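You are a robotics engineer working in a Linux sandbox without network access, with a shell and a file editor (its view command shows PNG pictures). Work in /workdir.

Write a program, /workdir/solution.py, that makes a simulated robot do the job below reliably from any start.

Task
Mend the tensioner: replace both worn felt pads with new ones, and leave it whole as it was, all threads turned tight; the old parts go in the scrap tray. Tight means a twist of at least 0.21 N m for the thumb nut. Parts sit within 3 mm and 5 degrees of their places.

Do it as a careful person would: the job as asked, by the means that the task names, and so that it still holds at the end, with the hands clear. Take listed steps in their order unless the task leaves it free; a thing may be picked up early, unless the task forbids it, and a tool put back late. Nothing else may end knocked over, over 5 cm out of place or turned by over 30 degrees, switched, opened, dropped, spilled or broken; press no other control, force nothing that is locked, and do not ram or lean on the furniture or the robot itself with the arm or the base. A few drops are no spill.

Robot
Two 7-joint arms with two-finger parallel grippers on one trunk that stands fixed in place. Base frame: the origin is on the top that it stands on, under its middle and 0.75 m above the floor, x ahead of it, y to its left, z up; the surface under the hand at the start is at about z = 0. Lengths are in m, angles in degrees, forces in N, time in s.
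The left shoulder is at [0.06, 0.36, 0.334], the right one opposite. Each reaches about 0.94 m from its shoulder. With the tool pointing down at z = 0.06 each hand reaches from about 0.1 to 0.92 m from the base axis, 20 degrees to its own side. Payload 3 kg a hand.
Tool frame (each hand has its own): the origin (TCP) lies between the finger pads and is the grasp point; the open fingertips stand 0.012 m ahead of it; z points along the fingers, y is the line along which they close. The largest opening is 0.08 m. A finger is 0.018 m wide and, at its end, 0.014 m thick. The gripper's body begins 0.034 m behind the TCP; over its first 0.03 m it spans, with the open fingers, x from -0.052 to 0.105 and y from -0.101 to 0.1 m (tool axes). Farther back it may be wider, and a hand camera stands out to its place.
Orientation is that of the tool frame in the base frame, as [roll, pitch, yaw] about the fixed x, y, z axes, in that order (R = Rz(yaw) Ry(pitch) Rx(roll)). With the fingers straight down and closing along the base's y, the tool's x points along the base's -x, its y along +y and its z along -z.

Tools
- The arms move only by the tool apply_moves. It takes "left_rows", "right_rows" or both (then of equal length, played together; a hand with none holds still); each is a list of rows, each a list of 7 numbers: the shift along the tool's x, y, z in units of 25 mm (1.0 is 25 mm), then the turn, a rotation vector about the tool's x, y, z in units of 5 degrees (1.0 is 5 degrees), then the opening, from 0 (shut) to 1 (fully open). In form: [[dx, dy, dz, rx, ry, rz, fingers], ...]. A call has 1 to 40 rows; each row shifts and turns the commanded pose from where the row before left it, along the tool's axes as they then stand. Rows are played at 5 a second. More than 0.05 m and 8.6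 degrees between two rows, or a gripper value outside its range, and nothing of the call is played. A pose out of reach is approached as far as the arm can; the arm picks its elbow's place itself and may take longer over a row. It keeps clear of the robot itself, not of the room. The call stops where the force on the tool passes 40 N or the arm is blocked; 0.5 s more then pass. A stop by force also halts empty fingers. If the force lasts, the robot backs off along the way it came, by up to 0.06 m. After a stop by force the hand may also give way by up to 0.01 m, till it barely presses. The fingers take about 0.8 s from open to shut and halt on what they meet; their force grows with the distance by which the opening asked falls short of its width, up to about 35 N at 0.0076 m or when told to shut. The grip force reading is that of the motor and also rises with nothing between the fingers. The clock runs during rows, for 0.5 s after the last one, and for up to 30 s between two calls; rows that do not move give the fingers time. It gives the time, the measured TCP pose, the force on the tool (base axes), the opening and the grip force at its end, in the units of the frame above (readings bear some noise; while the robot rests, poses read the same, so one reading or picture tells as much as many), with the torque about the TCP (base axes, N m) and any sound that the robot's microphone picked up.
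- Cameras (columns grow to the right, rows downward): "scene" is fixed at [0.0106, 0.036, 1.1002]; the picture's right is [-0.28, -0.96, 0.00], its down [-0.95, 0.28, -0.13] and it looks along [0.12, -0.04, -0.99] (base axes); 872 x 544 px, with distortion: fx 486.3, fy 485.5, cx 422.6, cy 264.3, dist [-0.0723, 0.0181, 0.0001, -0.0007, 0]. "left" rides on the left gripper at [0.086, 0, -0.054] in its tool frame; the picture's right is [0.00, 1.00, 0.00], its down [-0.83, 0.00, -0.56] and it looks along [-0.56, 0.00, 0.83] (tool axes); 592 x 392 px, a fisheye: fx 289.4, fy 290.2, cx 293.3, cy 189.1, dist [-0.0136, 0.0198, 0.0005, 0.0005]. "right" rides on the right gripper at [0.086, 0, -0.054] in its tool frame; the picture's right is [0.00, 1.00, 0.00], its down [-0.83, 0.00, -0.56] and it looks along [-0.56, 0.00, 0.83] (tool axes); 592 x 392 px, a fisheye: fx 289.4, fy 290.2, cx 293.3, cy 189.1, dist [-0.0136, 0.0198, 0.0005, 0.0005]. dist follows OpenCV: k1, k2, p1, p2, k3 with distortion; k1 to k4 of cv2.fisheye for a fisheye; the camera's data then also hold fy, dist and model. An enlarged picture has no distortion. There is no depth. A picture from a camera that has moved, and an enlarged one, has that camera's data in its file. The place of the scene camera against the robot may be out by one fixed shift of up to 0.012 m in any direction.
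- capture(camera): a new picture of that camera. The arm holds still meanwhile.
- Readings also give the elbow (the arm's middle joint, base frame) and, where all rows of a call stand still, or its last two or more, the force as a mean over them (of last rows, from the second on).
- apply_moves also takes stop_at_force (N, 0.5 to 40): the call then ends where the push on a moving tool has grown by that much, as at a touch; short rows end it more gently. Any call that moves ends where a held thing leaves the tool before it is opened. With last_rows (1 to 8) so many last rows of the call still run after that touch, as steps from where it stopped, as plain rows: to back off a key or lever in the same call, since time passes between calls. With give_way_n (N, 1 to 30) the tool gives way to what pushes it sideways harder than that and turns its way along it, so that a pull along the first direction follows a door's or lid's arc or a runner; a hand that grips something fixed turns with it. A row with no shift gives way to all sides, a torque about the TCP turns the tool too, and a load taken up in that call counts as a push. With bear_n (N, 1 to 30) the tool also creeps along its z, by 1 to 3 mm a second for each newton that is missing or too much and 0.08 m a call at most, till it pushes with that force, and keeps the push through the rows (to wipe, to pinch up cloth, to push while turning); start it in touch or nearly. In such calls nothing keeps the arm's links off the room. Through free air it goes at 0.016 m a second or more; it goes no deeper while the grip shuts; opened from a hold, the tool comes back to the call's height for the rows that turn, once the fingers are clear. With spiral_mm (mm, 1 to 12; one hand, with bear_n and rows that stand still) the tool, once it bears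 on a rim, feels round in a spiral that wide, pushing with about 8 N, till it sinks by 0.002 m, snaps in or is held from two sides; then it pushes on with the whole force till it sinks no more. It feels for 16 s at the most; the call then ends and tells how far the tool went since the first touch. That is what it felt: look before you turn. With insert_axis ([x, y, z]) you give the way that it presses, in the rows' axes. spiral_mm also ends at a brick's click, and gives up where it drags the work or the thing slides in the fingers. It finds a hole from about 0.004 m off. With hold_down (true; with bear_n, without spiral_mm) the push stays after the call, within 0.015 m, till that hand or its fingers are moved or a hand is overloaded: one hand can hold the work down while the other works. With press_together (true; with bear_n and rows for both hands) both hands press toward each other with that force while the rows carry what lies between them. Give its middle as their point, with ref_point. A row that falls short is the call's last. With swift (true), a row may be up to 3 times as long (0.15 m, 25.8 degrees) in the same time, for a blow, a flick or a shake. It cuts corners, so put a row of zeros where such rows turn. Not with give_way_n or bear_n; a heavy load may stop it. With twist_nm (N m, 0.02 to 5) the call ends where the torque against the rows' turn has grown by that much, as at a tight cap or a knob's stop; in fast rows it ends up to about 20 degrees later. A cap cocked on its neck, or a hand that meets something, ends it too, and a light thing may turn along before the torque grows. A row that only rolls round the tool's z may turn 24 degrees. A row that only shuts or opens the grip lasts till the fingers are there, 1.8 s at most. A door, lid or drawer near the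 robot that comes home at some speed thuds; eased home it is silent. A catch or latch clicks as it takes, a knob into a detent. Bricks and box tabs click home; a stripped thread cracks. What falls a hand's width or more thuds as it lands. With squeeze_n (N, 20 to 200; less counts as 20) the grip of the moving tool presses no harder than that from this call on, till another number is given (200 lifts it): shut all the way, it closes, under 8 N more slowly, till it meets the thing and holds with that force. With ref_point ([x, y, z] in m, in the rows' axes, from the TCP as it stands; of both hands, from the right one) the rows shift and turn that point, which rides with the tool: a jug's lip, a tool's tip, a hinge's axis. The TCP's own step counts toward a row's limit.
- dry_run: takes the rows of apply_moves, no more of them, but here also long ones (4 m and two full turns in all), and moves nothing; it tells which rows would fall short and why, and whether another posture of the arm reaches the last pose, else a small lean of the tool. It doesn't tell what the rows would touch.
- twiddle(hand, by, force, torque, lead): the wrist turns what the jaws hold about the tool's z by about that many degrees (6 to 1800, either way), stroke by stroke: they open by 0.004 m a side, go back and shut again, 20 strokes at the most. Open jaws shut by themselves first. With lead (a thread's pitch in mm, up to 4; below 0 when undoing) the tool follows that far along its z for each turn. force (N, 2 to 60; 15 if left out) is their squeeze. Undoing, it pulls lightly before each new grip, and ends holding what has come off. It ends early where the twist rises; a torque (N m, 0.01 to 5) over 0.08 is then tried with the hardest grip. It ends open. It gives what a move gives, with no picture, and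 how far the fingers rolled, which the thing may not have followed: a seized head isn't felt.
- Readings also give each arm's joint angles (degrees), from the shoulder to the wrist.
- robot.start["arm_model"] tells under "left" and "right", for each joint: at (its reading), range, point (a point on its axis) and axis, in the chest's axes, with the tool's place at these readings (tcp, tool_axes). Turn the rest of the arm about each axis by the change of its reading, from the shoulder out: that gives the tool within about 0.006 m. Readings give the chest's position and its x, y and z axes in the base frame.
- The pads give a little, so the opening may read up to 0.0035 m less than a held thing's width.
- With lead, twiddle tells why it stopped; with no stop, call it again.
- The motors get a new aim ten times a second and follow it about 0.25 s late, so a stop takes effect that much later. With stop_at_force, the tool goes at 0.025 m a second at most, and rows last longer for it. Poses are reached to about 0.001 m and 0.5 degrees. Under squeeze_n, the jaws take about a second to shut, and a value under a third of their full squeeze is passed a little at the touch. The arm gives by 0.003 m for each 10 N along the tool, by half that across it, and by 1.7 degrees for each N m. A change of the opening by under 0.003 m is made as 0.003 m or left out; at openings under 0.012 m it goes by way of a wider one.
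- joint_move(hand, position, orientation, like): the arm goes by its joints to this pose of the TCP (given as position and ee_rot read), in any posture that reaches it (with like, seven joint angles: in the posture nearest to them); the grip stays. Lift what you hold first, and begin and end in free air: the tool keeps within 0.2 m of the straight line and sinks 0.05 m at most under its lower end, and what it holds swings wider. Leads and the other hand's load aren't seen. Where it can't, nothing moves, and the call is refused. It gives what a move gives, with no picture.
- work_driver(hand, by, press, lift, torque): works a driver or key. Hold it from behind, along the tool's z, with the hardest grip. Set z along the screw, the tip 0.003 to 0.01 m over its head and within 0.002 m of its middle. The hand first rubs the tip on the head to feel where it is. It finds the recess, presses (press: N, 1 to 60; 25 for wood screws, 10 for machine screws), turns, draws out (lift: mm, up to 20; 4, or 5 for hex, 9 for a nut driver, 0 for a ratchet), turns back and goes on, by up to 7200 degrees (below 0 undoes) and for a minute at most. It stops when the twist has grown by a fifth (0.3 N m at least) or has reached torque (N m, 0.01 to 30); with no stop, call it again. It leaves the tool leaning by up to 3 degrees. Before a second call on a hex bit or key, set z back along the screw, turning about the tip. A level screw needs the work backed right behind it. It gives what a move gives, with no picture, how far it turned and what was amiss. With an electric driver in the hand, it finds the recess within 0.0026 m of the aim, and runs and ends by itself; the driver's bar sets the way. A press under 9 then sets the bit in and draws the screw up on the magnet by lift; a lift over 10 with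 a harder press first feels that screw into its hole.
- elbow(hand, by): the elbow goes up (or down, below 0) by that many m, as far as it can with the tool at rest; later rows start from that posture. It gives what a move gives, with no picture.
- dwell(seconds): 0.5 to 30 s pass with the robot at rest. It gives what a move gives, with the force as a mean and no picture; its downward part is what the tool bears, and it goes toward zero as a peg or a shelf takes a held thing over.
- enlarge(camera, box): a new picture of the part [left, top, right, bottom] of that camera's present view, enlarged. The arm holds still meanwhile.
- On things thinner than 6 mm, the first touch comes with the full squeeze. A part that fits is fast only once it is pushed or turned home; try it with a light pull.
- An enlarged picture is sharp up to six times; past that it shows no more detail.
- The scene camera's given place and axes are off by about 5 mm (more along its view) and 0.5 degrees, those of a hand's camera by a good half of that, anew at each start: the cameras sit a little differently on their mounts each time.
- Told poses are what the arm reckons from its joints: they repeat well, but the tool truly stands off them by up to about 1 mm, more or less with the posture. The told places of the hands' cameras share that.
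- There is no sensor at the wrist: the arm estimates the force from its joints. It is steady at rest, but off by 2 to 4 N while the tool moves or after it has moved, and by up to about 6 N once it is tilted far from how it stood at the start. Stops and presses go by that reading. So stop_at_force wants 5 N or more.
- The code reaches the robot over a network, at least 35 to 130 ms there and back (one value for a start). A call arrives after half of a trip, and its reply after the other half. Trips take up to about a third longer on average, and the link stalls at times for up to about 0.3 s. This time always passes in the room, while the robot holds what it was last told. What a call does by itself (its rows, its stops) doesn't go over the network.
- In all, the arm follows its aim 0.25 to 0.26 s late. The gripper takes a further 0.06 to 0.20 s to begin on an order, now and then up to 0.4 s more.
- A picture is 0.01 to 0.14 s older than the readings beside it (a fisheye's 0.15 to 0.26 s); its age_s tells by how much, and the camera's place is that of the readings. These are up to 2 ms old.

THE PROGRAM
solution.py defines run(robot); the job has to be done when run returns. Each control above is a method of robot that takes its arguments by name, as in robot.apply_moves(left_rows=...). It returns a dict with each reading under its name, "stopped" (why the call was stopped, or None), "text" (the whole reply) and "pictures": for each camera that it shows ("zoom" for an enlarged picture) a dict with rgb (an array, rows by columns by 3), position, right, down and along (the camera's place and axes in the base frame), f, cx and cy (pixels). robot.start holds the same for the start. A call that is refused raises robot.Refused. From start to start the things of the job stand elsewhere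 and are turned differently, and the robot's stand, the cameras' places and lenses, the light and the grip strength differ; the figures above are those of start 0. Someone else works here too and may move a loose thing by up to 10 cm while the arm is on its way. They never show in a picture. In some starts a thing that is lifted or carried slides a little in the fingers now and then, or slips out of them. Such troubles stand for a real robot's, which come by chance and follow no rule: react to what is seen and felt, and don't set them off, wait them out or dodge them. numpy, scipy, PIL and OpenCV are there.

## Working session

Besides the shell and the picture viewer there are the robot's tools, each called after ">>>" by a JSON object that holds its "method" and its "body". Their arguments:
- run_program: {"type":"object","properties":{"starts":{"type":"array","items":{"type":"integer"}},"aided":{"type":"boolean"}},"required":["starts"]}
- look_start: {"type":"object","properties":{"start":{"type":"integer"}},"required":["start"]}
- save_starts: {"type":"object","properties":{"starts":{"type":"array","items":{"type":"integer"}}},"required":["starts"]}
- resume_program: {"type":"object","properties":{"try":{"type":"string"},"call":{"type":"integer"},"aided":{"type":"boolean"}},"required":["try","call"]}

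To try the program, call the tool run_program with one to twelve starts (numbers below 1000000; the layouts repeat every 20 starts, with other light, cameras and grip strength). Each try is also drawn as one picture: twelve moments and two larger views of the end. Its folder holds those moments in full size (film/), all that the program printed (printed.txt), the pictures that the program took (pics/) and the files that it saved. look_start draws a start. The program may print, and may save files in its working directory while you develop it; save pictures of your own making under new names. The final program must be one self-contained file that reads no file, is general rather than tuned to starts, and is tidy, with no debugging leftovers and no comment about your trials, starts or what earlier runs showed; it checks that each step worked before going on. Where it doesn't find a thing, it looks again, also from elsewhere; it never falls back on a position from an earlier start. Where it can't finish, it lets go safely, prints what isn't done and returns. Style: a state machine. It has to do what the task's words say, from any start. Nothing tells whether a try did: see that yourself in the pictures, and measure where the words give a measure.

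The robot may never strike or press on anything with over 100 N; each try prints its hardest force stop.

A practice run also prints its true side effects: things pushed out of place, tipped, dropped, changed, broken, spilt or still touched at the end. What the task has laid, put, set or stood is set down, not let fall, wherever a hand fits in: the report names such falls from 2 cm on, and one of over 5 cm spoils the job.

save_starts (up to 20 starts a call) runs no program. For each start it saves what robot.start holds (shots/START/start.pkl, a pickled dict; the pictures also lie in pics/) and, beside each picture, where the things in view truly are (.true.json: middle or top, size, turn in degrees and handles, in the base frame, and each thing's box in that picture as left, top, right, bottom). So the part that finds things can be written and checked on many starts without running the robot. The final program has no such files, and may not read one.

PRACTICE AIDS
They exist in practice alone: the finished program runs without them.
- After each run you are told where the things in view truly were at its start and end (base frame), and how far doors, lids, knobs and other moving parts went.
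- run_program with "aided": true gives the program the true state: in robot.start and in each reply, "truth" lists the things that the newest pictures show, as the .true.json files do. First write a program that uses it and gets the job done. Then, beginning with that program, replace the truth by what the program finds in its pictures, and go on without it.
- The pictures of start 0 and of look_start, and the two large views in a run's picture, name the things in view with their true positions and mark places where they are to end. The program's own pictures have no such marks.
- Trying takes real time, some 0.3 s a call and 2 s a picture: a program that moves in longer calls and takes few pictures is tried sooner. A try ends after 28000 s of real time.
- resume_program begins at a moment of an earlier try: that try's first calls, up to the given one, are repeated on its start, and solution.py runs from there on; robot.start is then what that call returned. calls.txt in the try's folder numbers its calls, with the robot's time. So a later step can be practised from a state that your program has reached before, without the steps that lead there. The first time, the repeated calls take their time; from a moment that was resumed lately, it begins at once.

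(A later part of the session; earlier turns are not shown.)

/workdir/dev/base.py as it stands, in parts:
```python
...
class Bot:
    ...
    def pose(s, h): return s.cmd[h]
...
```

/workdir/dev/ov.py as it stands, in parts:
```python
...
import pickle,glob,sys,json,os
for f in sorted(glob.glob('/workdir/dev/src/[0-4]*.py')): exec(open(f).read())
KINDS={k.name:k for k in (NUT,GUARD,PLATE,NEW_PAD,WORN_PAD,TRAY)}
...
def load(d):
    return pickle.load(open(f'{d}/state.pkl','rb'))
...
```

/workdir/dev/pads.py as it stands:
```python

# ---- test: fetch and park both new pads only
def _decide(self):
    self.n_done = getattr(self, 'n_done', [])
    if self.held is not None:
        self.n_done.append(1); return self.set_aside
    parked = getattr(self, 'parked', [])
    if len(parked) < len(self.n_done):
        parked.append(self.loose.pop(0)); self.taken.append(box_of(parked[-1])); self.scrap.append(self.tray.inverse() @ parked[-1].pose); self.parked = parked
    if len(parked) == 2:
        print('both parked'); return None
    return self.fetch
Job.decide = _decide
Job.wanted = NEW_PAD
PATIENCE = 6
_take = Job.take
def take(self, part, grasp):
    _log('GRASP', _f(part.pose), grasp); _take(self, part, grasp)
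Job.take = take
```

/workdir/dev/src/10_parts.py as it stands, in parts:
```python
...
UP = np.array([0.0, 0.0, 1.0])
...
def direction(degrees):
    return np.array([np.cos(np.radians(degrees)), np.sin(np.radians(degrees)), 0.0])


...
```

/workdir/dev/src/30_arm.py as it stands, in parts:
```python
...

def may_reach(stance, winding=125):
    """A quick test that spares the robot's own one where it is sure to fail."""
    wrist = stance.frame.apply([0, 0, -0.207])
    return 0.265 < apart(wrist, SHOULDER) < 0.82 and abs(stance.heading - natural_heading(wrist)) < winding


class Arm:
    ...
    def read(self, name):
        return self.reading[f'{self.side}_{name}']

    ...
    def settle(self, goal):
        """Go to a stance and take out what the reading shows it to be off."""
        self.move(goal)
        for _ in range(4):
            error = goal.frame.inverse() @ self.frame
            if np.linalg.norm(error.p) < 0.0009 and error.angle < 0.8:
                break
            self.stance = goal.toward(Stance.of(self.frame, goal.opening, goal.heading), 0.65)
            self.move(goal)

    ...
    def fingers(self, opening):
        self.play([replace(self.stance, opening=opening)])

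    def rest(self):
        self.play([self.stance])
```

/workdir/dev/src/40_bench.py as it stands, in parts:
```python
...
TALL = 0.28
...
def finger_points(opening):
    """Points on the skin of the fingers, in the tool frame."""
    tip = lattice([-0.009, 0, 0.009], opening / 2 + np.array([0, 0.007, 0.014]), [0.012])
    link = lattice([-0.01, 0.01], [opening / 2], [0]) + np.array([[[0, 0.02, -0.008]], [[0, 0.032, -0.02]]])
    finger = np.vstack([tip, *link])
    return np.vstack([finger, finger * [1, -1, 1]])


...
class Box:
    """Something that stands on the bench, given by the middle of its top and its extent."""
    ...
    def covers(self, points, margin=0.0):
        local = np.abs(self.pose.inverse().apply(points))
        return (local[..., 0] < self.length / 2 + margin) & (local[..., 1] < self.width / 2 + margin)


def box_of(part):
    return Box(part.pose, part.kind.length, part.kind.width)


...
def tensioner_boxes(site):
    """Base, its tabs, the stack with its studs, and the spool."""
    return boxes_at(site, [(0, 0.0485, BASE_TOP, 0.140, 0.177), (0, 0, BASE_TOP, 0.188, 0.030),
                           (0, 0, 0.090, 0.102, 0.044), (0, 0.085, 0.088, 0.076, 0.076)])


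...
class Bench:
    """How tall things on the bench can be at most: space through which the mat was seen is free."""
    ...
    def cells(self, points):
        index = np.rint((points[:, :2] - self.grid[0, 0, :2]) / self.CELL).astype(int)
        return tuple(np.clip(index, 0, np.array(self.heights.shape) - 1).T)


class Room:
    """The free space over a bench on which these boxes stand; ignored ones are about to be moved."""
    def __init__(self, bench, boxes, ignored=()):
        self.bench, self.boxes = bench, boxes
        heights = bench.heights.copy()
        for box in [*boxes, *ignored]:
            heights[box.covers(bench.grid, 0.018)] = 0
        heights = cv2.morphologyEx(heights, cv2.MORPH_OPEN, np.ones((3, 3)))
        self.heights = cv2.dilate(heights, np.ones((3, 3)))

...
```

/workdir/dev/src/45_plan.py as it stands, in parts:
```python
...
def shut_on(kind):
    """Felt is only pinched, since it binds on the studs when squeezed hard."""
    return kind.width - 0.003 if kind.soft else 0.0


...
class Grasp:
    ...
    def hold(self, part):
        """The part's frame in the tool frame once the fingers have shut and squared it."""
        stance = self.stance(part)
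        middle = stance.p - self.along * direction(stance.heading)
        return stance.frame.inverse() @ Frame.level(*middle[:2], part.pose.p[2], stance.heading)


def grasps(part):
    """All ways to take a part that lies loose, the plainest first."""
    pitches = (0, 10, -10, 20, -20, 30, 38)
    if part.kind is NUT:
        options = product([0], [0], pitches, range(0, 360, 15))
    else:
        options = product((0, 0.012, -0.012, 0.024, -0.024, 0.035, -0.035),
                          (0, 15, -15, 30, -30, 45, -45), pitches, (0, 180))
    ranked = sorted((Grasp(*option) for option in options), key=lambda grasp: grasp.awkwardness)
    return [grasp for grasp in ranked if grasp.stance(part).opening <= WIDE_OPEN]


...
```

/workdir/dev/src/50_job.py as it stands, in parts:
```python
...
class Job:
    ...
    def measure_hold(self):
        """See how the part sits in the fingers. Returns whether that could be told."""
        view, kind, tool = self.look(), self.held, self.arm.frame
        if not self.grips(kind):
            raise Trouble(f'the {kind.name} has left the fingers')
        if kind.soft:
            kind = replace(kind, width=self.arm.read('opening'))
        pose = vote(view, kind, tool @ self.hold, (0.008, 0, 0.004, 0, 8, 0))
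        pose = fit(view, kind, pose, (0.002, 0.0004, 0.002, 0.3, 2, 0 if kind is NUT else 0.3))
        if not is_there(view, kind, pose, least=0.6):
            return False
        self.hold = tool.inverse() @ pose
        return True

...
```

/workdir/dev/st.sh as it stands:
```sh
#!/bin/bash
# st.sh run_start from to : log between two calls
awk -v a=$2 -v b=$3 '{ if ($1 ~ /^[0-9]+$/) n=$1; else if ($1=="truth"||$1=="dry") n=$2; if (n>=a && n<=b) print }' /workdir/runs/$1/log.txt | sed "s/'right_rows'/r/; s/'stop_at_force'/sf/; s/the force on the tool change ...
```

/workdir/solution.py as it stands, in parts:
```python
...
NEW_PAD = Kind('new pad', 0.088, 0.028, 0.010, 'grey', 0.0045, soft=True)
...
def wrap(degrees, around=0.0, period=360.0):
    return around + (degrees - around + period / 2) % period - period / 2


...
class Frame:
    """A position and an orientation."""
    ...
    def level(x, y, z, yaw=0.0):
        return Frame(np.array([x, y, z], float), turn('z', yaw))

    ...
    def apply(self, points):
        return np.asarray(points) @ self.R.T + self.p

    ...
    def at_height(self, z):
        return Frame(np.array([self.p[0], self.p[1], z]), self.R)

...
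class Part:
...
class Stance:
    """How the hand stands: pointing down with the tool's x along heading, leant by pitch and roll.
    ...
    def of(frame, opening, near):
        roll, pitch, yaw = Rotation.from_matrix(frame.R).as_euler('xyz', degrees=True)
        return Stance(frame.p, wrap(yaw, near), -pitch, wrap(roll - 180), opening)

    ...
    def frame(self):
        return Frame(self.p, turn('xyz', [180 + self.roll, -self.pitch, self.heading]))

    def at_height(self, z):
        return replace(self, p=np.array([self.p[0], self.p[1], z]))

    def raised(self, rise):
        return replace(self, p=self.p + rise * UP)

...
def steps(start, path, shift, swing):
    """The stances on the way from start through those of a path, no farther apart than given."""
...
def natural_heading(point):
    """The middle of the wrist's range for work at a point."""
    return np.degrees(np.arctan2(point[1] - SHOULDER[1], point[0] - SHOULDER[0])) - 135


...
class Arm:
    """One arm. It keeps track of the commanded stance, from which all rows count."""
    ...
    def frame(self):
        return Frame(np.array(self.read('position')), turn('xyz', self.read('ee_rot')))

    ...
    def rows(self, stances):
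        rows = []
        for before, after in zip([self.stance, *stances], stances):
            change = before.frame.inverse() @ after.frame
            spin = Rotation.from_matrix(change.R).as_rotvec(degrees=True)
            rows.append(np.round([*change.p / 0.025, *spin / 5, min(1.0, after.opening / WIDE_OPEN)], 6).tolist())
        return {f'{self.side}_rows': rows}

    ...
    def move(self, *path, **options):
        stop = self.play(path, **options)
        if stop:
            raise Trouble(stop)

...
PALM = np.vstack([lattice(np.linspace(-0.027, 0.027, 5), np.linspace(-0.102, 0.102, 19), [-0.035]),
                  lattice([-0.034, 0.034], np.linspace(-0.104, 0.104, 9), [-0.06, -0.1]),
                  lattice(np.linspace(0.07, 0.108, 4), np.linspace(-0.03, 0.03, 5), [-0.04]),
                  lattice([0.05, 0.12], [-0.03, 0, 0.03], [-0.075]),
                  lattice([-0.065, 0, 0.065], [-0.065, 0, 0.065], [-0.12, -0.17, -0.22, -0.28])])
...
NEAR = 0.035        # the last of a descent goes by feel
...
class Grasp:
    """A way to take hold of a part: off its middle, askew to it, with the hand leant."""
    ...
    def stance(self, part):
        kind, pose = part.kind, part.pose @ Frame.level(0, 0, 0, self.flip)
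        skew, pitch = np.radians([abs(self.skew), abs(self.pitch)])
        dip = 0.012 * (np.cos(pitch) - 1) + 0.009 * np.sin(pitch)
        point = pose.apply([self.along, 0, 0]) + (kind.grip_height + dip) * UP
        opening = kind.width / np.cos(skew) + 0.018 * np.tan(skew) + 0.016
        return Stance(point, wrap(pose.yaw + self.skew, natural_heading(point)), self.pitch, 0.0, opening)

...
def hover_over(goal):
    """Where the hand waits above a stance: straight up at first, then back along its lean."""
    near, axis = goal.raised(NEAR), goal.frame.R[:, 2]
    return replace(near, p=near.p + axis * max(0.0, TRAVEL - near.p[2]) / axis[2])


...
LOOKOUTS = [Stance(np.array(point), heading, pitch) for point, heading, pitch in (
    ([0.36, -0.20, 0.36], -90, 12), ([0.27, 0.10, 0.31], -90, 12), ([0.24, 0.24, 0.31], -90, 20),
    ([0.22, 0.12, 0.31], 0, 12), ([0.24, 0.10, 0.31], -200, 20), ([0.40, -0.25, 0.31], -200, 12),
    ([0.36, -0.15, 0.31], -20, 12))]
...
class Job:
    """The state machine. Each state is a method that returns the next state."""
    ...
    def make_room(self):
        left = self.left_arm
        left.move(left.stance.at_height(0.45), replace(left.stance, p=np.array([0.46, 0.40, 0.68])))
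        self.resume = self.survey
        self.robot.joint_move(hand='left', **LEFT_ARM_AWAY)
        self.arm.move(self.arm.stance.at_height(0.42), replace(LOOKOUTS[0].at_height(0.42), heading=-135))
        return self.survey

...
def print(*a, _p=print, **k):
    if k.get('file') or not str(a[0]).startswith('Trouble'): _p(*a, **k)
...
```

View /tmp/m.png

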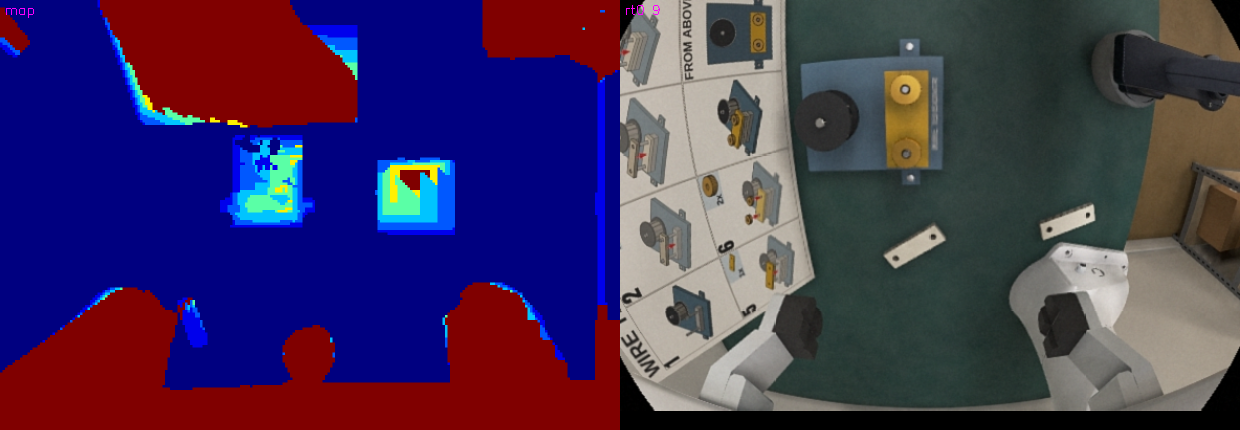

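```bash
cd /workdir && for r in runs/00[3-7]_start0; do echo "== $r"; head -c 700 $r/printed.txt; done; dev/st.sh 019_start117 36 56 "truth\|STATE" 170
```

```text
== runs/003_start0
[{'name': 'felt pad', 'centre': [0.059, 0.227, 0.005], 'size': [0.088, 0.028, 0.01], 'yaw': -160.0, 'tilt': 0, 'foot_top_z': [0.0, 0.01]}, {'name': 'felt pad', 'centre': [0.285, 0.264, 0.005], 'size': [0.088, 0.028, 0.01], 'yaw': -146.0, 'tilt': 0, 'foot_top_z': [0.0, 0.01]}, {'name': 'pressure plate', 'centre': [0.287, 0.08, 0.052], 'size': [0.094, 0.036, 0.008], 'yaw': -90.0, 'tilt': 0, 'foot_top_z': [0.048, 0.056]}, {'name': 'wire guard', 'centre': [0.287, 0.08, 0.06], 'size': [0.102, 0.044, 0.008], 'yaw': -90.0, 'tilt': 0, 'foot_top_z': [0.056, 0.064]}, {'name': 'thumb nut', 'centre': [0.287, 0.112, 0.072], 'size': [0.03, 0.03, 0.016], 'yaw': -90.0, 'tilt': 0, 'foot_top_z': [0.064, 0.08]== runs/004_start0
 r t 2.4 [0.2994, -0.1004, 0.3395] [-180.0, 0.3, -180.0] err [-0.6 -0.4 -0.5] [-0.  -0.3 -0. ] F [-0.9, 0.6, -0.1] M [0.07, -0.1, 0.02] op 0.08 0.1 q [27.8, -37.4, 17.8, 151.1, 11.6, 65.2, 37.2] stop None
 r t 5.3 [0.2869, 0.0798, 0.1997] [-180.0, -0.3, -89.9] err [-0.1 -0.2 -0.3] [-0.3 -0.   0.1] F [-2.0, 0.4, 0.9] M [-0.04, -0.24, 0.1] op 0.08 0.0 q [41.1, 2.7, 21.6, 137.1, -1.6, 40.7, -26.2] stop None
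 r t 6.5 [0.2869, 0.08, 0.1094] [179.9, -0.2, -90.1] err [-0.1  0.  -0.6] [-0.2  0.1 -0.1] F [-1.9, 0.4, 1.5] M [0.02, -0.21, 0.05] op 0.08 0.0 q [42.3, 15.2, 19.2, 138.2, -10.7, 28.1, -19.5] stop None
 r t 7.6 [0.287, 0.0798, 0.1096] [179.9, -0.2, -90.1] err [-0.  -0.2 -0.4] [-0.2  0.1 -0.1== runs/005_start0
 l t 1.4 [0.5382, 0.4015, 0.4252] [-180.0, 0.1, -180.0] err [-0.3  0.3  0.4] [ 0.  -0.1 -0. ] F [1.4, 1.3, -0.3] M [-0.22, 0.13, -0.06] op 0.08 0.0 q [-3.8, -14.6, -1.0, 120.9, -0.3, 73.6, -4.8] stop None
 l t 2.7 [0.4996, 0.3999, 0.5498] [-180.0, 0.1, -180.0] err [-0.4 -0.1 -0.2] [ 0.  -0.1 -0. ] F [1.7, 0.9, 0.0] M [-0.31, 0.07, 0.07] op 0.08 0.0 q [-3.8, -19.5, -1.1, 107.3, -0.4, 92.1, -4.8] stop None
 r t 3.7 [0.6337, -0.1605, 0.4196] [180.0, 0.1, -180.0] err [-0.4 -0.1 -0.4] [ 0.  -0.1  0. ] F [-1.1, -0.5, -0.9] M [0.13, 0.05, -0.08] op 0.08 0.1 q [14.3, 8.2, 5.2, 95.2, -0.8, 76.6, 19.6] stop None
 r t 5.8 [0.3298, -0.1503, 0.3985] [-180.0, 0.3, 180.0] err [-0.2 -0.3 -1.5] [-0.  -0.3 -0== runs/006_start0
 l t 1.6 [0.538, 0.4015, 0.4503] [-180.0, 0.1, -180.0] err [-0.5  0.3  0.3] [ 0.  -0.1 -0. ] F [2.9, 0.8, -1.2] M [-0.08, 0.25, -0.07] op 0.08 0.0 q [-3.8, -14.8, -1.0, 117.4, -0.3, 77.3, -4.8] stop None
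 l t 2.9 [0.4996, 0.4001, 0.6003] [-180.0, 0.1, -180.0] err [-0.4  0.1  0.3] [ 0.  -0.1 -0. ] F [2.0, 0.9, -1.4] M [-0.29, 0.15, 0.02] op 0.08 0.0 q [-3.7, -16.6, -1.1, 96.8, -0.3, 99.7, -4.9] stop None
 r t 3.9 [0.6338, -0.1604, 0.4199] [180.0, 0.1, -180.0] err [-0.3  0.  -0.1] [ 0.  -0.1  0. ] F [-1.1, -0.1, -0.3] M [0.08, -0.06, 0.05] op 0.08 0.0 q [14.3, 8.2, 5.2, 95.2, -0.8, 76.6, 19.7] stop None
 r t 6.2 [0.3294, -0.1507, 0.3994] [-180.0, 0.2, 180.0] err [-0.6 -0.7 -0.6] [-0.  -0.2 -0.== runs/007_start0
 l t 1.6 [0.538, 0.4015, 0.4503] [-180.0, 0.1, -180.0] err [-0.5  0.3  0.3] [ 0.  -0.1 -0. ] F [2.9, 0.8, -1.2] M [-0.08, 0.25, -0.07] op 0.08 0.0 q [-3.8, -14.8, -1.0, 117.4, -0.3, 77.3, -4.8] stop None
 l t 2.9 [0.5003, 0.4004, 0.5998] [-180.0, 0.1, -180.0] err [ 0.3  0.4 -0.2] [ 0.  -0.1 -0. ] F [2.0, 0.9, -1.6] M [-0.31, 0.13, 0.03] op 0.08 0.0 q [-3.8, -16.5, -1.2, 96.8, -0.3, 99.7, -4.9] stop None
 r t 3.9 [0.6336, -0.1605, 0.4197] [180.0, 0.1, -180.0] err [-0.5 -0.1 -0.3] [ 0.  -0.1  0. ] F [-1.1, -0.1, -0.3] M [0.08, -0.06, 0.05] op 0.08 0.1 q [14.3, 8.2, 5.2, 95.2, -0.8, 76.6, 19.6] stop None
 r t 6.2 [0.3302, -0.1501, 0.3989] [180.0, 0.1, -180.0] err [ 0.2 -0.1 -1.1] [ 0.  -0.1  0.  see 36 new pad (170.8 251.1 10.0|0.0 -0.0 -160.0) sup 1.00 r1.39 b0.93 g153 groove0.99
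GRASP (170.8 251.1 10.0|0.0 -0.0 -160.0) Grasp(along=0,skew=-30,pitch=-10,flip=180)
   37 t38.4 {r: 1} [171.0,251.0,50.6] [179.9,10.0,-10.0] F [-0.6,-0.6,-1.1] Mz -0.01 op 0.059 0.1  
   38 t41.4 {r: 12,sf: 8} [171.5,251.5,15.2] [179.9,10.0,-10.0] F [-1.4,0.2,-1.4] Mz 0.03 op 0.059 0.0  
   39 t42.6 {r: 1} [171.5,251.5,15.1] [179.9,10.0,-10.0] F [-1.4,0.2,-1.4] Mz 0.03 op 0.031 0.0  
   40 t43.9 {r: 1} [171.4,251.5,15.0] [179.9,10.0,-10.0] F [-1.4,0.2,-1.4] Mz 0.03 op 0.025 1.1  the held thing left the tool; the commanded pose is now the 
   41 t45.2 {r: 1} [171.4,251.5,15.0] [179.9,10.0,-10.0] F [-1.4,0.3,-1.4] Mz 0.04 op 0.0259 9.4  
   42 t45.8 {r: 6,sf: 15} [171.4,251.7,16.9] [-180.0,10.0,-10.0] F [-1.5,0.2,-1.4] Mz 0.02 op 0.025 1.2  the held thing left the tool; the commanded pose is now the 
TROUBLE fetch 42 stopped in row 1 (right hand): the held thing left the tool; the commanded pose is now the measured one
   43 t47.3 {r: 1} [171.5,251.6,17.8] [179.9,10.0,-10.0] F [-1.0,0.8,0.1] Mz 0.05 op 0.0226 4.8  
   44 t48.9 {r: 5,sf: 15} [171.2,251.6,42.5] [-180.0,10.0,-10.0] F [-1.0,0.1,-0.7] Mz -0.16 op 0.0256 4.2  
   45 t50.8 {r: 6} [170.9,252.0,119.9] [-180.0,9.9,-10.0] F [-0.3,-0.5,-0.2] Mz -0.02 op 0.0256 3.6  
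   46 t51.6 {r: 1} [170.9,252.0,119.7] [-180.0,10.0,-10.0] F [-0.4,-0.5,-0.1] Mz -0.03 op 0.0256 4.3  
  see 47 new pad (169.5 252.3 112.7|0.0 0.4 -10.0) sup 0.80 r1.37 b0.94 g96 groove0.98
  hold True new pad (-0.2 0.1 -2.6|0.0 -9.6 0.0)
   49 t55.0 {r: 11} [195.3,-43.5,120.5] [-179.7,9.6,-90.3] F [-2.3,-1.1,0.3] Mz -0.09 op 0.0256 4.4  
   50 t56.5 {r: 4} [194.6,-31.5,52.5] [-179.9,9.5,-89.9] F [-0.5,-0.9,-0.5] Mz -0.01 op 0.0256 3.7  
   51 t58.2 {r: 12,sf: 6.0} [195.2,-31.6,34.0] [-179.8,9.5,-90.0] F [-1.4,-0.4,0.8] Mz 0.01 op 0.0246 0.1  the held thing left the tool; the commanded pose is now the 
TROUBLE set_aside 51 stopped in row 7 (right hand): the held thing left the tool; the commanded pose is now the measured one
   52 t59.1 {r: 1} [195.2,-31.5,34.1] [-179.9,9.5,-90.0] F [-1.3,-0.7,0.8] Mz 0.02 op 0.0246 0.1  
   53 t60.1 {r: 1} [195.2,-31.6,34.0] [-179.9,9.5,-90.0] F [-1.3,-0.6,0.7] Mz 0.02 op 0.0397 0.2  
   54 t61.7 {r: 5,sf: 15} [196.0,-31.7,58.4] [-179.8,9.5,-90.0] F [-0.5,-0.3,0.1] Mz -0.02 op 0.0397 0.0  
   55 t63.4 {r: 5} [194.1,-32.3,119.5] [-179.8,9.5,-90.0] F [-1.2,-1.7,-0.5] Mz -0.07 op 0.0397 0.0  
```

```bash
cd /workdir && cat dev/src/[0-3]*.py > solution.py && cat >> solution.py <<'P'
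def run(robot):
    arm=Arm(robot,'right'); arm.stance=Stance.of(arm.frame,0.044,0); home=arm.stance
    def go(st,**k):
        r=arm.reading=robot.apply_moves(**arm.rows(st),**k)
        arm.stance=Stance.of(arm.frame,st[-1].opening,0) if r['stopped'] else st[-1]
        return r['right_opening']*1000,r['right_finger_force'],bool(r['stopped'])
    for pre,ask in ((31,25),(31,26),(30,26),(31,26.5),(31,27),(44,26),(31,24),(31,23),(31,22)):
        out=[]
        for k in range(10):
            go([replace(home,opening=.044)]); go([replace(home,opening=pre/1000)])
            h=replace(home,opening=ask/1000)
            t=[go([h]),go([h]),go([h.raised(z) for z in (.002,.004,.006)],stop_at_force=15),go([h.raised(.006)]*8),go([h.raised(z) for z in (.004,.002,0)],stop_at_force=15)]
            out.append(''.join('!' if x[2] else '0' if x[1]<1 else 'H' if x[1]>14 else '.' for x in t)+'%.1f/%.0f'%t[-1][:2])
        print(pre,ask,' '.join(out))
P
```

```text
(no output)
```

>>> {"method": "resume_program", "body": {"try": "019_start117", "call": 38, "aided": true}}

```text
start 117: the program ran to its end; ended at 861 s after 630 calls; force stops 0; side effects: wt felt0 is still touched; picture: runs/020_start117/film.png
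truly, at the start (base frame, m): felt pad middle [0.17, 0.25, 0.005], turned 20.0 degrees; felt pad middle [0.3, 0.326, 0.005], turned -28.0 degrees; pressure plate middle [0.287, 0.08, 0.052], turned -90.0 degrees; wire guard middle [0.287, 0.08, 0.06], turned -90.0 degrees; thumb nut middle [0.287, 0.112, 0.072], turned -90.0 degrees; thumb nut middle [0.287, 0.048, 0.072], turned -90.0 degrees; worn felt pad middle [0.287, 0.08, 0.033], turned -90.0 degrees; worn felt pad middle [0.287, 0.08, 0.043], turned -90.0 degrees; scrap tray top [0.307, -0.21, 0.004], turned -90.0 degrees; leaflet middle [0.556, 0.031, 0.133], turned -81.0 degrees; scrap tray middle [0.307, -0.21, 0.014], turned -90.0 degrees
truly, at the end (base frame, m): felt pad middle [0.183, 0.248, 0.005], turned -10.0 degrees; felt pad middle [0.3, 0.326, 0.005], turned -28.0 degrees; pressure plate middle [0.287, 0.08, 0.052], turned -90.0 degrees; wire guard middle [0.287, 0.08, 0.06], turned -90.0 degrees; thumb nut middle [0.287, 0.112, 0.072], turned -90.0 degrees; thumb nut middle [0.287, 0.048, 0.072], turned -90.0 degrees; worn felt pad middle [0.287, 0.08, 0.033], turned -90.0 degrees; worn felt pad middle [0.287, 0.08, 0.043], turned -90.0 degrees; scrap tray top [0.307, -0.21, 0.004], turned -90.0 degrees; leaflet middle [0.556, 0.031, 0.133], turned -81.0 degrees
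31 25 !....25.8/4 .!...25.0/6 !....25.0/6 !....25.1/6 .....25.3/5 !....25.1/6 .....25.3/5 !....25.8/4 !....24.6/7 .....25.6/4
31 26 .....26.2/2 !....25.8/4 .....26.4/2 !....25.8/4 .....26.4/2 .....25.3/5 .....25.4/5 .....25.4/5 .....26.2/2 .....25.4/5
30 26 !....25.8/5 .....26.2/3 .....25.4/4 .....25.8/4 .....26.4/2 !....26.2/2 .....25.4/5 .....25.4/5 .....26.2/2 .....25.4/5
31 26.5 .....25.4/4 .....25.8/4 .....25.4/4 .....25.8/4 .....25.6/4 .....25.6/4 .....25.4/4 .....25.6/4 .....25.6/4 .....25.6/4
31 27 .....27.0/2 .....27.4/2 .....25.8/4 .00.027.0/1 00.0027.4/1 .....25.8/4 .....27.0/1 000.027.5/1 .....25.8/4 .....27.0/2
44 26 .....25.4/5 .....25.4/5 .....25.4/5 .....25.8/4 .....26.4/3 !....25.4/5 !H...26.6/2 !....25.8/4 .....26.4/3 !....25.8/4
31 24 !.!..25.1/7 ....!24.5/6 .....25.0/6 !H.!.25.1/8 .....25.0/8 .....25.3/8 !H.!!23.8/12 !.!..25.0/6 !H..!25.0/5 .....24.6/7
31 23 .....24.5/8 !HHHH21.0/31 !HHHH21.0/32 !....24.0/9 !HHHH21.0/31 !HHHH21.0/31 !HHHH21.0/31 H!HHH21.0/30 !HHHH21.0/31 !HHHH21.0/31
31 22 !!...23.7/10 H!HHH20.8/33 .....23.4/12 !!...23.5/11 .....23.4/12 .....23.5/11 H....23.5/11 !HHHH20.8/34 .....23.5/11 .....23.7/11
```

```bash
cd /workdir && cat dev/src/*.py > solution.py && cat >> solution.py <<'P'
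import pickle
def run(robot):
    job=Job(robot); job.make_room(); arm=job.arm
    pads=[t for t in robot.start['truth'] if t['name']=='felt pad']
    far=max(t['centre'][0] for t in pads)>0.37
    t=max(pads,key=lambda t:t['centre'][0]*(1 if far else -1))
    part=Part(NEW_PAD,Frame.level(*t['centre'][:2],.01,t['yaw']))
    hub=np.array([0.30,0.25,0.17]) if far else np.array([0.2,0.15,0.2])
    arm.move(LOOKOUTS[0],Stance(np.array([.22,.1,.31]),-90),Stance(hub,-90))
    res=[]
    def test(tag,g):
        if g.frame.apply(PALM)[:,2].min()<0.008 or abs(g.heading-natural_heading(g.p))>150: return
        rows=arm.rows(list(steps(arm.stance,[replace(arm.stance,heading=g.heading),hover_over(g),g.raised(NEAR),g],0.08,30))[:40])
        r=robot.dry_run(**rows); m=r.get('right hand would fall short')
        res.append((tag,g.p,g.heading,g.pitch,g.opening,m,len(rows['right_rows'])))
    for o in product((0,.035,-.035),(0,30,-30,45,-45,52,-52),(0,18,-18,38),(0,180)):
        g=Grasp(*o).stance(part); test(('g',)+o,replace(g,opening=min(.08,g.opening)))
    if not far:
        for x,h,pt in product((-.06,.06),range(-330,30,30),(0,18,-18,38)):
            p=part.pose.apply([x,0,.0055]); test(('p',x,h,pt),Stance(p,wrap(h,natural_heading(p)),pt,0,0.0))
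    pickle.dump(res,open('res.pkl','wb'))
    print(len(res),[r[0] for r in res if not r[5]])
P
```

```text
(no output)
```

>>> {"method": "run_program", "body": {"starts": [0,106], "aided": true}}

```text
start 0: the program ran to its end; ended at 23 s after 228 calls; force stops 0; side effects: none; picture: runs/021_start0/film.png
truly, at the start (base frame, m): felt pad middle [0.059, 0.227, 0.005], turned -160.0 degrees; felt pad middle [0.285, 0.264, 0.005], turned -146.0 degrees; pressure plate middle [0.287, 0.08, 0.052], turned -90.0 degrees; wire guard middle [0.287, 0.08, 0.06], turned -90.0 degrees; thumb nut middle [0.287, 0.112, 0.072], turned -90.0 degrees; thumb nut middle [0.287, 0.048, 0.072], turned -90.0 degrees; worn felt pad middle [0.287, 0.08, 0.033], turned -90.0 degrees; worn felt pad middle [0.287, 0.08, 0.043], turned -90.0 degrees; scrap tray top [0.307, -0.21, 0.004], turned -90.0 degrees; leaflet middle [0.542, 0.116, 0.133], turned -90.0 degrees; stock carton middle [0.647, -0.44, 0.05], turned -87.0 degrees
truly, at the end (base frame, m): felt pad middle [0.059, 0.227, 0.005], turned -160.0 degrees; felt pad middle [0.285, 0.264, 0.005], turned -146.0 degrees; pressure plate middle [0.287, 0.08, 0.052], turned -90.0 degrees; wire guard middle [0.287, 0.08, 0.06], turned -90.0 degrees; thumb nut middle [0.287, 0.112, 0.072], turned -90.0 degrees; thumb nut middle [0.287, 0.048, 0.072], turned -90.0 degrees; worn felt pad middle [0.287, 0.08, 0.033], turned -90.0 degrees; worn felt pad middle [0.287, 0.08, 0.043], turned -90.0 degrees; leaflet middle [0.542, 0.116, 0.133], turned -90.0 degrees
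224 [('g', 0.035, 45, -18, 0), ('g', 0.035, 52, -18, 0), ('p', 0.06, -120, 0), ('p', 0.06, -90, 0), ('p', 0.06, -90, -18), ('p', 0.06, -60, -18)]

start 106: the program ran to its end; ended at 30 s after 148 calls; force stops 0; side effects: none; picture: runs/021_start106/film.png
truly, at the start (base frame, m): felt pad middle [0.383, 0.369, 0.005], turned -66.0 degrees; felt pad middle [0.163, 0.22, 0.005], turned 10.0 degrees; pressure plate middle [0.287, 0.18, 0.052], turned -90.0 degrees; wire guard middle [0.287, 0.18, 0.06], turned -90.0 degrees; thumb nut middle [0.287, 0.212, 0.072], turned -90.0 degrees; thumb nut middle [0.287, 0.148, 0.072], turned -90.0 degrees; worn felt pad middle [0.287, 0.18, 0.033], turned -90.0 degrees; worn felt pad middle [0.287, 0.18, 0.043], turned -90.0 degrees; scrap tray top [0.307, -0.11, 0.004], turned -90.0 degrees; leaflet middle [0.56, 0.287, 0.133], turned -91.0 degrees; stock carton middle [0.647, -0.34, 0.05], turned -87.0 degrees
truly, at the end (base frame, m): felt pad middle [0.383, 0.369, 0.005], turned -66.0 degrees; felt pad middle [0.163, 0.22, 0.005], turned 10.0 degrees; pressure plate middle [0.287, 0.18, 0.052], turned -90.0 degrees; wire guard middle [0.287, 0.18, 0.06], turned -90.0 degrees; thumb nut middle [0.287, 0.212, 0.072], turned -90.0 degrees; thumb nut middle [0.287, 0.148, 0.072], turned -90.0 degrees; worn felt pad middle [0.287, 0.18, 0.033], turned -90.0 degrees; worn felt pad middle [0.287, 0.18, 0.043], turned -90.0 degrees; scrap tray top [0.307, -0.11, 0.004], turned -90.0 degrees; leaflet middle [0.56, 0.287, 0.133], turned -91.0 degrees; scrap tray middle [0.307, -0.11, 0.014], turned -90.0 degrees
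144 [('g', 0, 0, 0, 0), ('g', 0, 0, -18, 0), ('g', 0, 30, 0, 0), ('g', 0, 30, 0, 180), ('g', 0, 30, 18, 180), ('g', 0, 30, -18, 0), ('g', 0, 30, 38, 180), ('g', 0, -30, 0, 0), ('g', 0, -30, -18, 0), ('g', 0, 45, 0, 0), ('g', 0, 45, 0, 180), ('g', 0, 45, 18, 0), ('g', 0, -45, 0, 0), ('g', 0, -45, 0, 180), ('g', 0, -45, 18, 180), ('g', 0, -45, -18, 0), ('g', 0, -45, 38, 180), ('g', 0, 52, 0, 0), ('g', 0, 52, 0, 180), ('g', 0, 52, 18, 0), ('g', 0, 52, -18, 180), ('g', 0, -52, 0, 0), ('g', 0, -52, 0, 180), ('g', 0, -52, 18, 180), ('g', 0, -52, -18, 0), ('g', 0, -52, 38, 180), ('g', 0.035, 0, 0, 0), ('g', 0.035, 0, -18, 0), ('g', 0.035, 30, 0, 0), ('g', 0.035, 30, 18, 0), ('g', 0.035, 30, -18, 0), ('g', 0.035, -30, 0, 0), ('g', 0.035, -30, -18, 0), ('g', 0.035, 45, 0, 0), ('g', 0.035, 45, 18, 0), ('g', 0.035, 45, -18, 0), ('g', 0.035, -45, 0, 0), ('g', 0.035, -45, 18, 180), ('g', 0.035, -45, -18, 0), ('g', 0.035, -45, 38, 180), ('g', 0.035, 52, 0, 0), ('g', 0.035, 52, 18, 0), ('g', 0.035, 52, -18, 0), ('g', 0.035, -52, 0, 0), ('g', 0.035, -52, 18, 180), ('g', 0.035, -52, -18, 0), ('g', 0.035, -52, 38, 180), ('g', -0.035, 0, -18, 0), ('g', -0.035, 30, 0, 180), ('g', -0.035, 30, 18, 180), ('g', -0.035, 30, -18, 180), ('g', -0.035, 30, 38, 180), ('g', -0.035, -30, -18, 0), ('g', -0.035, 45, 0, 180), ('g', -0.035, 45, 18, 180), ('g', -0.035, 45, -18, 180), ('g', -0.035, -45, 0, 180), ('g', -0.035, -45, 18, 180), ('g', -0.035, -45, -18, 0), ('g', -0.035, -45, 38, 180), ('g', -0.035, 52, 0, 180), ('g', -0.035, 52, 18, 180), ('g', -0.035, 52, -18, 180), ('g', -0.035, -52, 0, 180), ('g', -0.035, -52, 18, 180), ('g', -0.035, -52, -18, 0), ('g', -0.035, -52, 38, 180)]
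```

```bash
cd /workdir && cat > dev/t_plan.py <<'P'
exec(open('/workdir/dev/ov.py').read().split("if __name__")[0])
def check(run,site,pad,gs):
    S=load('/workdir/runs/'+run); b=Bench(); b.heights=S['heights']; site=Frame.level(*site,.064,-90); part=Part(NEW_PAD,Frame.level(*pad[:2],.01,pad[2]))
    room=Room(b,tensioner_boxes(site),[box_of(part)])
    for o in gs:
        g=Grasp(*o).stance(part); out=[]
        for s in (g,g.raised(NEAR),hover_over(g)):
            P=s.frame.apply(PALM)-.004*UP; F=s.frame.apply(finger_points(s.opening))+.003*UP
            bad=lambda X,L:[(L[i]*1000).round().astype(int).tolist() for i in np.where(X[:,2]<room.heights[b.cells(X)])[0]][:3]
            out.append((may_reach(s),round(P[:,2].min(),3),bad(P,PALM),bad(F,finger_points(s.opening))))
        print(o,'h%.0f nat%.0f op%.3f'%(g.heading,natural_heading(g.frame.apply([0,0,-.207])),g.opening),out)
check('019_start0',(.287,.08),(.059,.227,-160),[(.035,45,-18,0),(.035,45,-20,0),(.035,45,-10,0)])
check('019_start106',(.287,.18),(.383,.369,-66),[(0,-45,38,180),(-.035,-45,38,180),(-.035,-45,20,180),(-.035,45,20,180),(-.035,30,38,180),(-.035,45,0,180),(-.035,45,-18,180)])
P
python dev/t_plan.py
```

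```text
(0.035, 45, -18, 0) h-115 nat-38 op0.074 [(np.True_, np.float64(0.017), [[14, 102, -35], [27, 102, -35], [34, 104, -60]], []), (np.True_, np.float64(0.052), [[14, 102, -35], [27, 102, -35], [34, 104, -60]], []), (np.True_, np.float64(0.121), [[0, 102, -35], [14, 91, -35], [14, 102, -35]], [])]
(0.035, 45, -20, 0) h-115 nat-38 op0.074 [(np.True_, np.float64(0.014), [[14, 102, -35], [27, 102, -35], [34, 78, -100]], []), (np.True_, np.float64(0.049), [[14, 102, -35], [27, 102, -35], [34, 78, -100]], []), (np.True_, np.float64(0.117), [[-14, 102, -35], [0, 102, -35], [14, 91, -35]], [])]
(0.035, 45, -10, 0) h-115 nat-40 op0.074 [(np.True_, np.float64(0.033), [[27, 102, -35], [34, 104, -60], [34, 104, -100]], []), (np.True_, np.float64(0.068), [[27, 102, -35], [34, 104, -60], [34, 104, -100]], []), (np.True_, np.float64(0.137), [[14, 102, -35], [27, 91, -35], [27, 102, -35]], [])]
(0, -45, 38, 180) h69 nat-69 op0.074 [(np.False_, np.float64(0.024), [[-27, 102, -35], [-14, 102, -35], [0, 102, -35]], []), (np.False_, np.float64(0.059), [[-27, 102, -35], [-14, 102, -35], [0, 102, -35]], []), (np.False_, np.float64(0.127), [], [])]
(-0.035, -45, 38, 180) h69 nat-72 op0.074 [(np.False_, np.float64(0.024), [[-27, 91, -35], [-27, 102, -35], [-14, 91, -35]], []), (np.False_, np.float64(0.059), [[-27, 91, -35], [-27, 102, -35], [-14, 91, -35]], []), (np.False_, np.float64(0.127), [[-27, 102, -35], [-14, 102, -35], [0, 102, -35]], [])]
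(-0.035, -45, 20, 180) h69 nat-71 op0.074 [(np.False_, np.float64(0.037), [[-27, 91, -35], [-27, 102, -35], [-14, 91, -35]], []), (np.False_, np.float64(0.072), [[-27, 91, -35], [-27, 102, -35], [-14, 91, -35]], []), (np.False_, np.float64(0.14), [[-27, 102, -35], [-14, 91, -35], [-14, 102, -35]], [])]
(-0.035, 45, 20, 180) h-201 nat-76 op0.074 [(np.False_, np.float64(0.037), [[-27, 102, -35], [-34, 26, -100], [-34, 52, -100]], []), (np.False_, np.float64(0.072), [[-27, 102, -35], [-34, 26, -100], [-34, 52, -100]], []), (np.True_, np.float64(0.14), [[-27, 23, -35], [-27, 34, -35], [-27, 45, -35]], [])]
(-0.035, 30, 38, 180) h-216 nat-80 op0.059 [(np.False_, np.float64(0.024), [[-27, 68, -35], [-27, 79, -35], [-27, 91, -35]], []), (np.False_, np.float64(0.059), [[-27, 68, -35], [-27, 79, -35], [-27, 91, -35]], []), (np.False_, np.float64(0.127), [[-27, -11, -35], [-27, 0, -35], [-27, 11, -35]], [[-9, 43, 12], [-10, 49, -8], [10, 49, -8]])]
(-0.035, 45, 0, 180) h-201 nat-71 op0.074 [(np.False_, np.float64(0.045), [[-65, 65, -120], [-65, 65, -170], [-65, 65, -220]], []), (np.False_, np.float64(0.08), [[-65, 65, -120], [-65, 65, -170], [-65, 65, -220]], []), (np.False_, np.float64(0.151), [[-65, 65, -120]], [])]
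(-0.035, 45, -18, 180) h-201 nat-66 op0.074 [(np.False_, np.float64(0.017), [], []), (np.False_, np.float64(0.052), [], []), (np.False_, np.float64(0.121), [], [])]
```

```bash
cd /workdir/dev/src && cat > ../sub.py <<'P'
def sub(f,a,b,n=1):
    f='/workdir/dev/src/'+f; s=open(f).read(); assert s.count(a)>=1,(f,a); assert n!=1 or s.count(a)==1,(f,a,s.count(a)); open(f,'w').write(s.replace(a,b))
def cut(f,a,b,new):
    f='/workdir/dev/src/'+f; s=open(f).read(); i=s.index(a); j=s.index(b,i) if b else len(s); open(f,'w').write(s[:i]+new+s[j:])
A,B,P_,J,F,V,K='30_arm.py','40_bench.py','45_plan.py','50_job.py','25_find.py','20_vision.py','10_parts.py'
P
python - <<'P'
exec(open('../sub.py').read())
sub(A,"def may_reach(stance, winding=125):","def may_reach(stance, winding=140):")
sub(B,'''        heights = cv2.morphologyEx(heights, cv2.MORPH_OPEN, np.ones((3, 3)))
''','''        heights[LEFT_FOOT.covers(bench.grid, 0.07)] = 0     # the arm keeps clear of it by itself
        heights[LEFT_FOOT.covers(bench.grid)] = TALL
        heights = cv2.morphologyEx(heights, cv2.MORPH_OPEN, np.ones((3, 3)))
''')
sub(B,'''def box_of(part):''','''LEFT_FOOT = Box(Frame.level(0.02, 0.36, TALL), 0.22, 0.13)


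def box_of(part):''')
sub(P_,"return kind.width - 0.003 if kind.soft else 0.0","return kind.width - 0.0018 if kind.soft else 0.0")
sub(P_,"pitches = (0, 10, -10, 20, -20, 30, 38)","pitches = (0, 10, -10, 19, -19, 30, 38)")
sub(P_,"middle = stance.p - self.along * direction(stance.heading)","middle = stance.p - self.along * np.cos(np.radians(self.skew / 1.5)) * direction(stance.heading)")
sub(J,'''        for _ in range(4):
            self.arm.fingers(kind.width + 0.003)
            self.arm.fingers(shut_on(kind))
            self.arm.rest()
            if 2 < self.arm.read('finger_force') < 12:''','''        for gap in (0.003, 0.004, 0.0025, 0.005):
            self.arm.fingers(kind.width + gap)
            self.arm.fingers(shut_on(kind))
            self.arm.rest()
            if 1.8 < self.arm.read('finger_force') < 7:''')
sub(J,"(0.008, 0, 0.004, 0, 8, 0))","(0.011, 0, 0.004, 0, 8, 0))")
P
cd /workdir; dev/build.sh; cat dev/pads.py >> solution.py
```

```text
1482 /workdir/solution.py
```

>>> {"method": "run_program", "body": {"starts": [0,106], "aided": true}}

```text
start 0: the program ran to its end; ended at 195 s after 176 calls; force stops 0; side effects: none; picture: runs/022_start0/film.png
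truly, at the start (base frame, m): felt pad middle [0.059, 0.227, 0.005], turned -160.0 degrees; felt pad middle [0.285, 0.264, 0.005], turned -146.0 degrees; pressure plate middle [0.287, 0.08, 0.052], turned -90.0 degrees; wire guard middle [0.287, 0.08, 0.06], turned -90.0 degrees; thumb nut middle [0.287, 0.112, 0.072], turned -90.0 degrees; thumb nut middle [0.287, 0.048, 0.072], turned -90.0 degrees; worn felt pad middle [0.287, 0.08, 0.033], turned -90.0 degrees; worn felt pad middle [0.287, 0.08, 0.043], turned -90.0 degrees; scrap tray top [0.307, -0.21, 0.004], turned -90.0 degrees; leaflet middle [0.542, 0.116, 0.133], turned -90.0 degrees; stock carton middle [0.647, -0.44, 0.05], turned -87.0 degrees
truly, at the end (base frame, m): felt pad middle [0.059, 0.227, 0.005], turned -160.0 degrees; felt pad middle [0.195, -0.031, 0.005], turned -90.0 degrees; pressure plate middle [0.287, 0.08, 0.052], turned -90.0 degrees; wire guard middle [0.287, 0.08, 0.06], turned -90.0 degrees; thumb nut middle [0.287, 0.112, 0.072], turned -90.0 degrees; thumb nut middle [0.287, 0.048, 0.072], turned -90.0 degrees; worn felt pad middle [0.287, 0.08, 0.033], turned -90.0 degrees; worn felt pad middle [0.287, 0.08, 0.043], turned -90.0 degrees; scrap tray top [0.307, -0.21, 0.004], turned -90.0 degrees; scrap tray middle [0.307, -0.21, 0.014], turned -90.0 degrees; leaflet middle [0.542, 0.116, 0.133], turned -90.0 degrees
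Not finished. On the studs: worn pad, worn pad, pressure plate, wire guard; thumb nuts: to undo and to undo; worn pads in the tray: 1 of 2.

start 106: the program ran to its end; ended at 91 s after 81 calls; force stops 0; side effects: none; picture: runs/022_start106/film.png
truly, at the start (base frame, m): felt pad middle [0.383, 0.369, 0.005], turned -66.0 degrees; felt pad middle [0.163, 0.22, 0.005], turned 10.0 degrees; pressure plate middle [0.287, 0.18, 0.052], turned -90.0 degrees; wire guard middle [0.287, 0.18, 0.06], turned -90.0 degrees; thumb nut middle [0.287, 0.212, 0.072], turned -90.0 degrees; thumb nut middle [0.287, 0.148, 0.072], turned -90.0 degrees; worn felt pad middle [0.287, 0.18, 0.033], turned -90.0 degrees; worn felt pad middle [0.287, 0.18, 0.043], turned -90.0 degrees; scrap tray top [0.307, -0.11, 0.004], turned -90.0 degrees; leaflet middle [0.56, 0.287, 0.133], turned -91.0 degrees; stock carton middle [0.647, -0.34, 0.05], turned -87.0 degrees
truly, at the end (base frame, m): felt pad middle [0.225, 0.016, 0.005], turned 1.0 degrees; felt pad middle [0.164, 0.137, 0.005], turned 0.0 degrees; pressure plate middle [0.287, 0.18, 0.052], turned -90.0 degrees; wire guard middle [0.287, 0.18, 0.06], turned -90.0 degrees; thumb nut middle [0.287, 0.212, 0.072], turned -90.0 degrees; thumb nut middle [0.287, 0.148, 0.072], turned -90.0 degrees; worn felt pad middle [0.287, 0.18, 0.033], turned -90.0 degrees; worn felt pad middle [0.287, 0.18, 0.043], turned -90.0 degrees; scrap tray top [0.307, -0.11, 0.004], turned -90.0 degrees; scrap tray middle [0.307, -0.11, 0.014], turned -90.0 degrees; leaflet middle [0.56, 0.287, 0.133], turned -91.0 degrees
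both parked
```

```bash
cd /workdir && for d in runs/022_*; do echo "$(basename $d) $(tail -1 $d/log.txt)"; grep "GRASP\|TROUBLE\|^  hold" $d/log.txt | cut -c1-120;  grep "^   dry" $d/log.txt | head -8 | cut -c1-100; done
```

```text
022_start0 END t195 calls 176 dry 34
GRASP (284.4 265.1 10.0|0.0 0.0 -145.8) Grasp(along=0, skew=0, pitch=0, flip=0)
  hold True new pad (0.6 -0.2 0.8|-0.0 0.5 0.1)
TROUBLE fetch 50 there is no room for the hand
TROUBLE fetch 78 there is no room for the hand
TROUBLE fetch 90 what is sought is nowhere in sight
TROUBLE fetch 102 there is no room for the hand
TROUBLE fetch 134 what is sought is nowhere in sight
TROUBLE fetch 150 there is no room for the hand
TROUBLE fetch 174 what is sought is nowhere in sight
   dry 47 (row 7: the arm would meet the robot's body; short by 0.041 m and 0.0 degrees; no clear po
   dry 48 (row 8: the arm would meet the robot's body; short by 0.041 m and 0.0 degrees; no clear po
   dry 49 (row 8: the arm would meet the robot's body; short by 0.042 m and 0.0 degrees; no clear po
   dry 50 (row 10: the arm would meet the robot's body; short by 0.042 m and 0.0 degrees; no clear p
   dry 147 (row 4: the arm would meet the robot's body; short by 0.057 m and 7.0 degrees; no clear p
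   dry 148 (row 7: the arm would meet the robot's body; short by 0.065 m and 4.0 degrees; no clear p
   dry 149 (row 5: the arm would meet the robot's body; short by 0.045 m and 0.0 degrees; no clear p
   dry 150 (row 7: the arm would meet the robot's body; short by 0.046 m and 0.0 degrees; no clear p
022_start106 END t90 calls 81 dry 16
GRASP (163.3 219.7 10.0|0.0 0.0 -169.6) Grasp(along=-0.035, skew=0, pitch=0, flip=0)
  hold True new pad (36.0 0.8 -0.2|-0.0 0.6 0.4)
GRASP (383.6 369.2 10.0|0.0 0.0 -66.5) Grasp(along=0, skew=45, pitch=-10, flip=180)
  hold False new pad (1.0 0.0 -1.3|0.0 -10.0 -0.0)
   dry 22 (row 9: the arm would meet the robot's body; short by 0.062 m and 0.0 degrees; no clear po
   dry 23 (row 10: the arm would meet the robot's body; short by 0.062 m and 0.0 degrees; no clear p
   dry 24 (row 13: the arm would meet the robot's body; short by 0.06 m and 0.0 degrees; no clear po
   dry 25 (row 13: the arm would meet the robot's body; short by 0.06 m and 0.0 degrees; no clear po
   dry 26 (row 9: the arm would meet the robot's body; short by 0.023 m and 0.0 degrees; no clear po
   dry 27 (row 10: the arm would meet the robot's body; short by 0.023 m and 0.0 degrees; no clear p
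   dry 28 (row 13: the arm would meet the robot's body; short by 0.023 m and 0.0 degrees; no clear p
   dry 29 (row 13: the arm would meet the robot's body; short by 0.023 m and 0.0 degrees; no clear p
```

```bash
cd /workdir && cat dev/src/*.py > solution.py && cat >> solution.py <<'P'
def run(robot):
    job=Job(robot); job.make_room(); arm=job.arm
    part=Part(NEW_PAD,Frame.level(.059,.227,.01,-160))
    arm.move(LOOKOUTS[0],Stance(np.array([.22,.1,.31]),-90),Stance(np.array([.287,.08,.12]),-90))
    def test(path):
        rows=arm.rows(list(steps(arm.stance,path,0.08,30))[:40])
        m=robot.dry_run(**rows).get('right hand would fall short')
        return '.' if not m else ('P' if 'body' in m else 'L' if 'other' in m else '?')+m.split('row ')[1].split(':')[0]+'/%d'%len(rows['right_rows'])
    for al,sk in product((.012,.024,.035),(38,45,52)):
        out=[]
        for pt in (0,-6,-12,-19):
            g=Grasp(al,sk,pt,0).stance(part); g=replace(g,opening=min(.08,g.opening))
            via=replace(g,p=np.array([.16,.17,.14]))
            out.append('%d: %s %s %s'%(pt,test([hover_over(g),g]),test([g.at_height(.1),g]),test([via,g.at_height(.06),g])))
        print(al,sk,' | '.join(out))
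P
```

```text
(no output)
```

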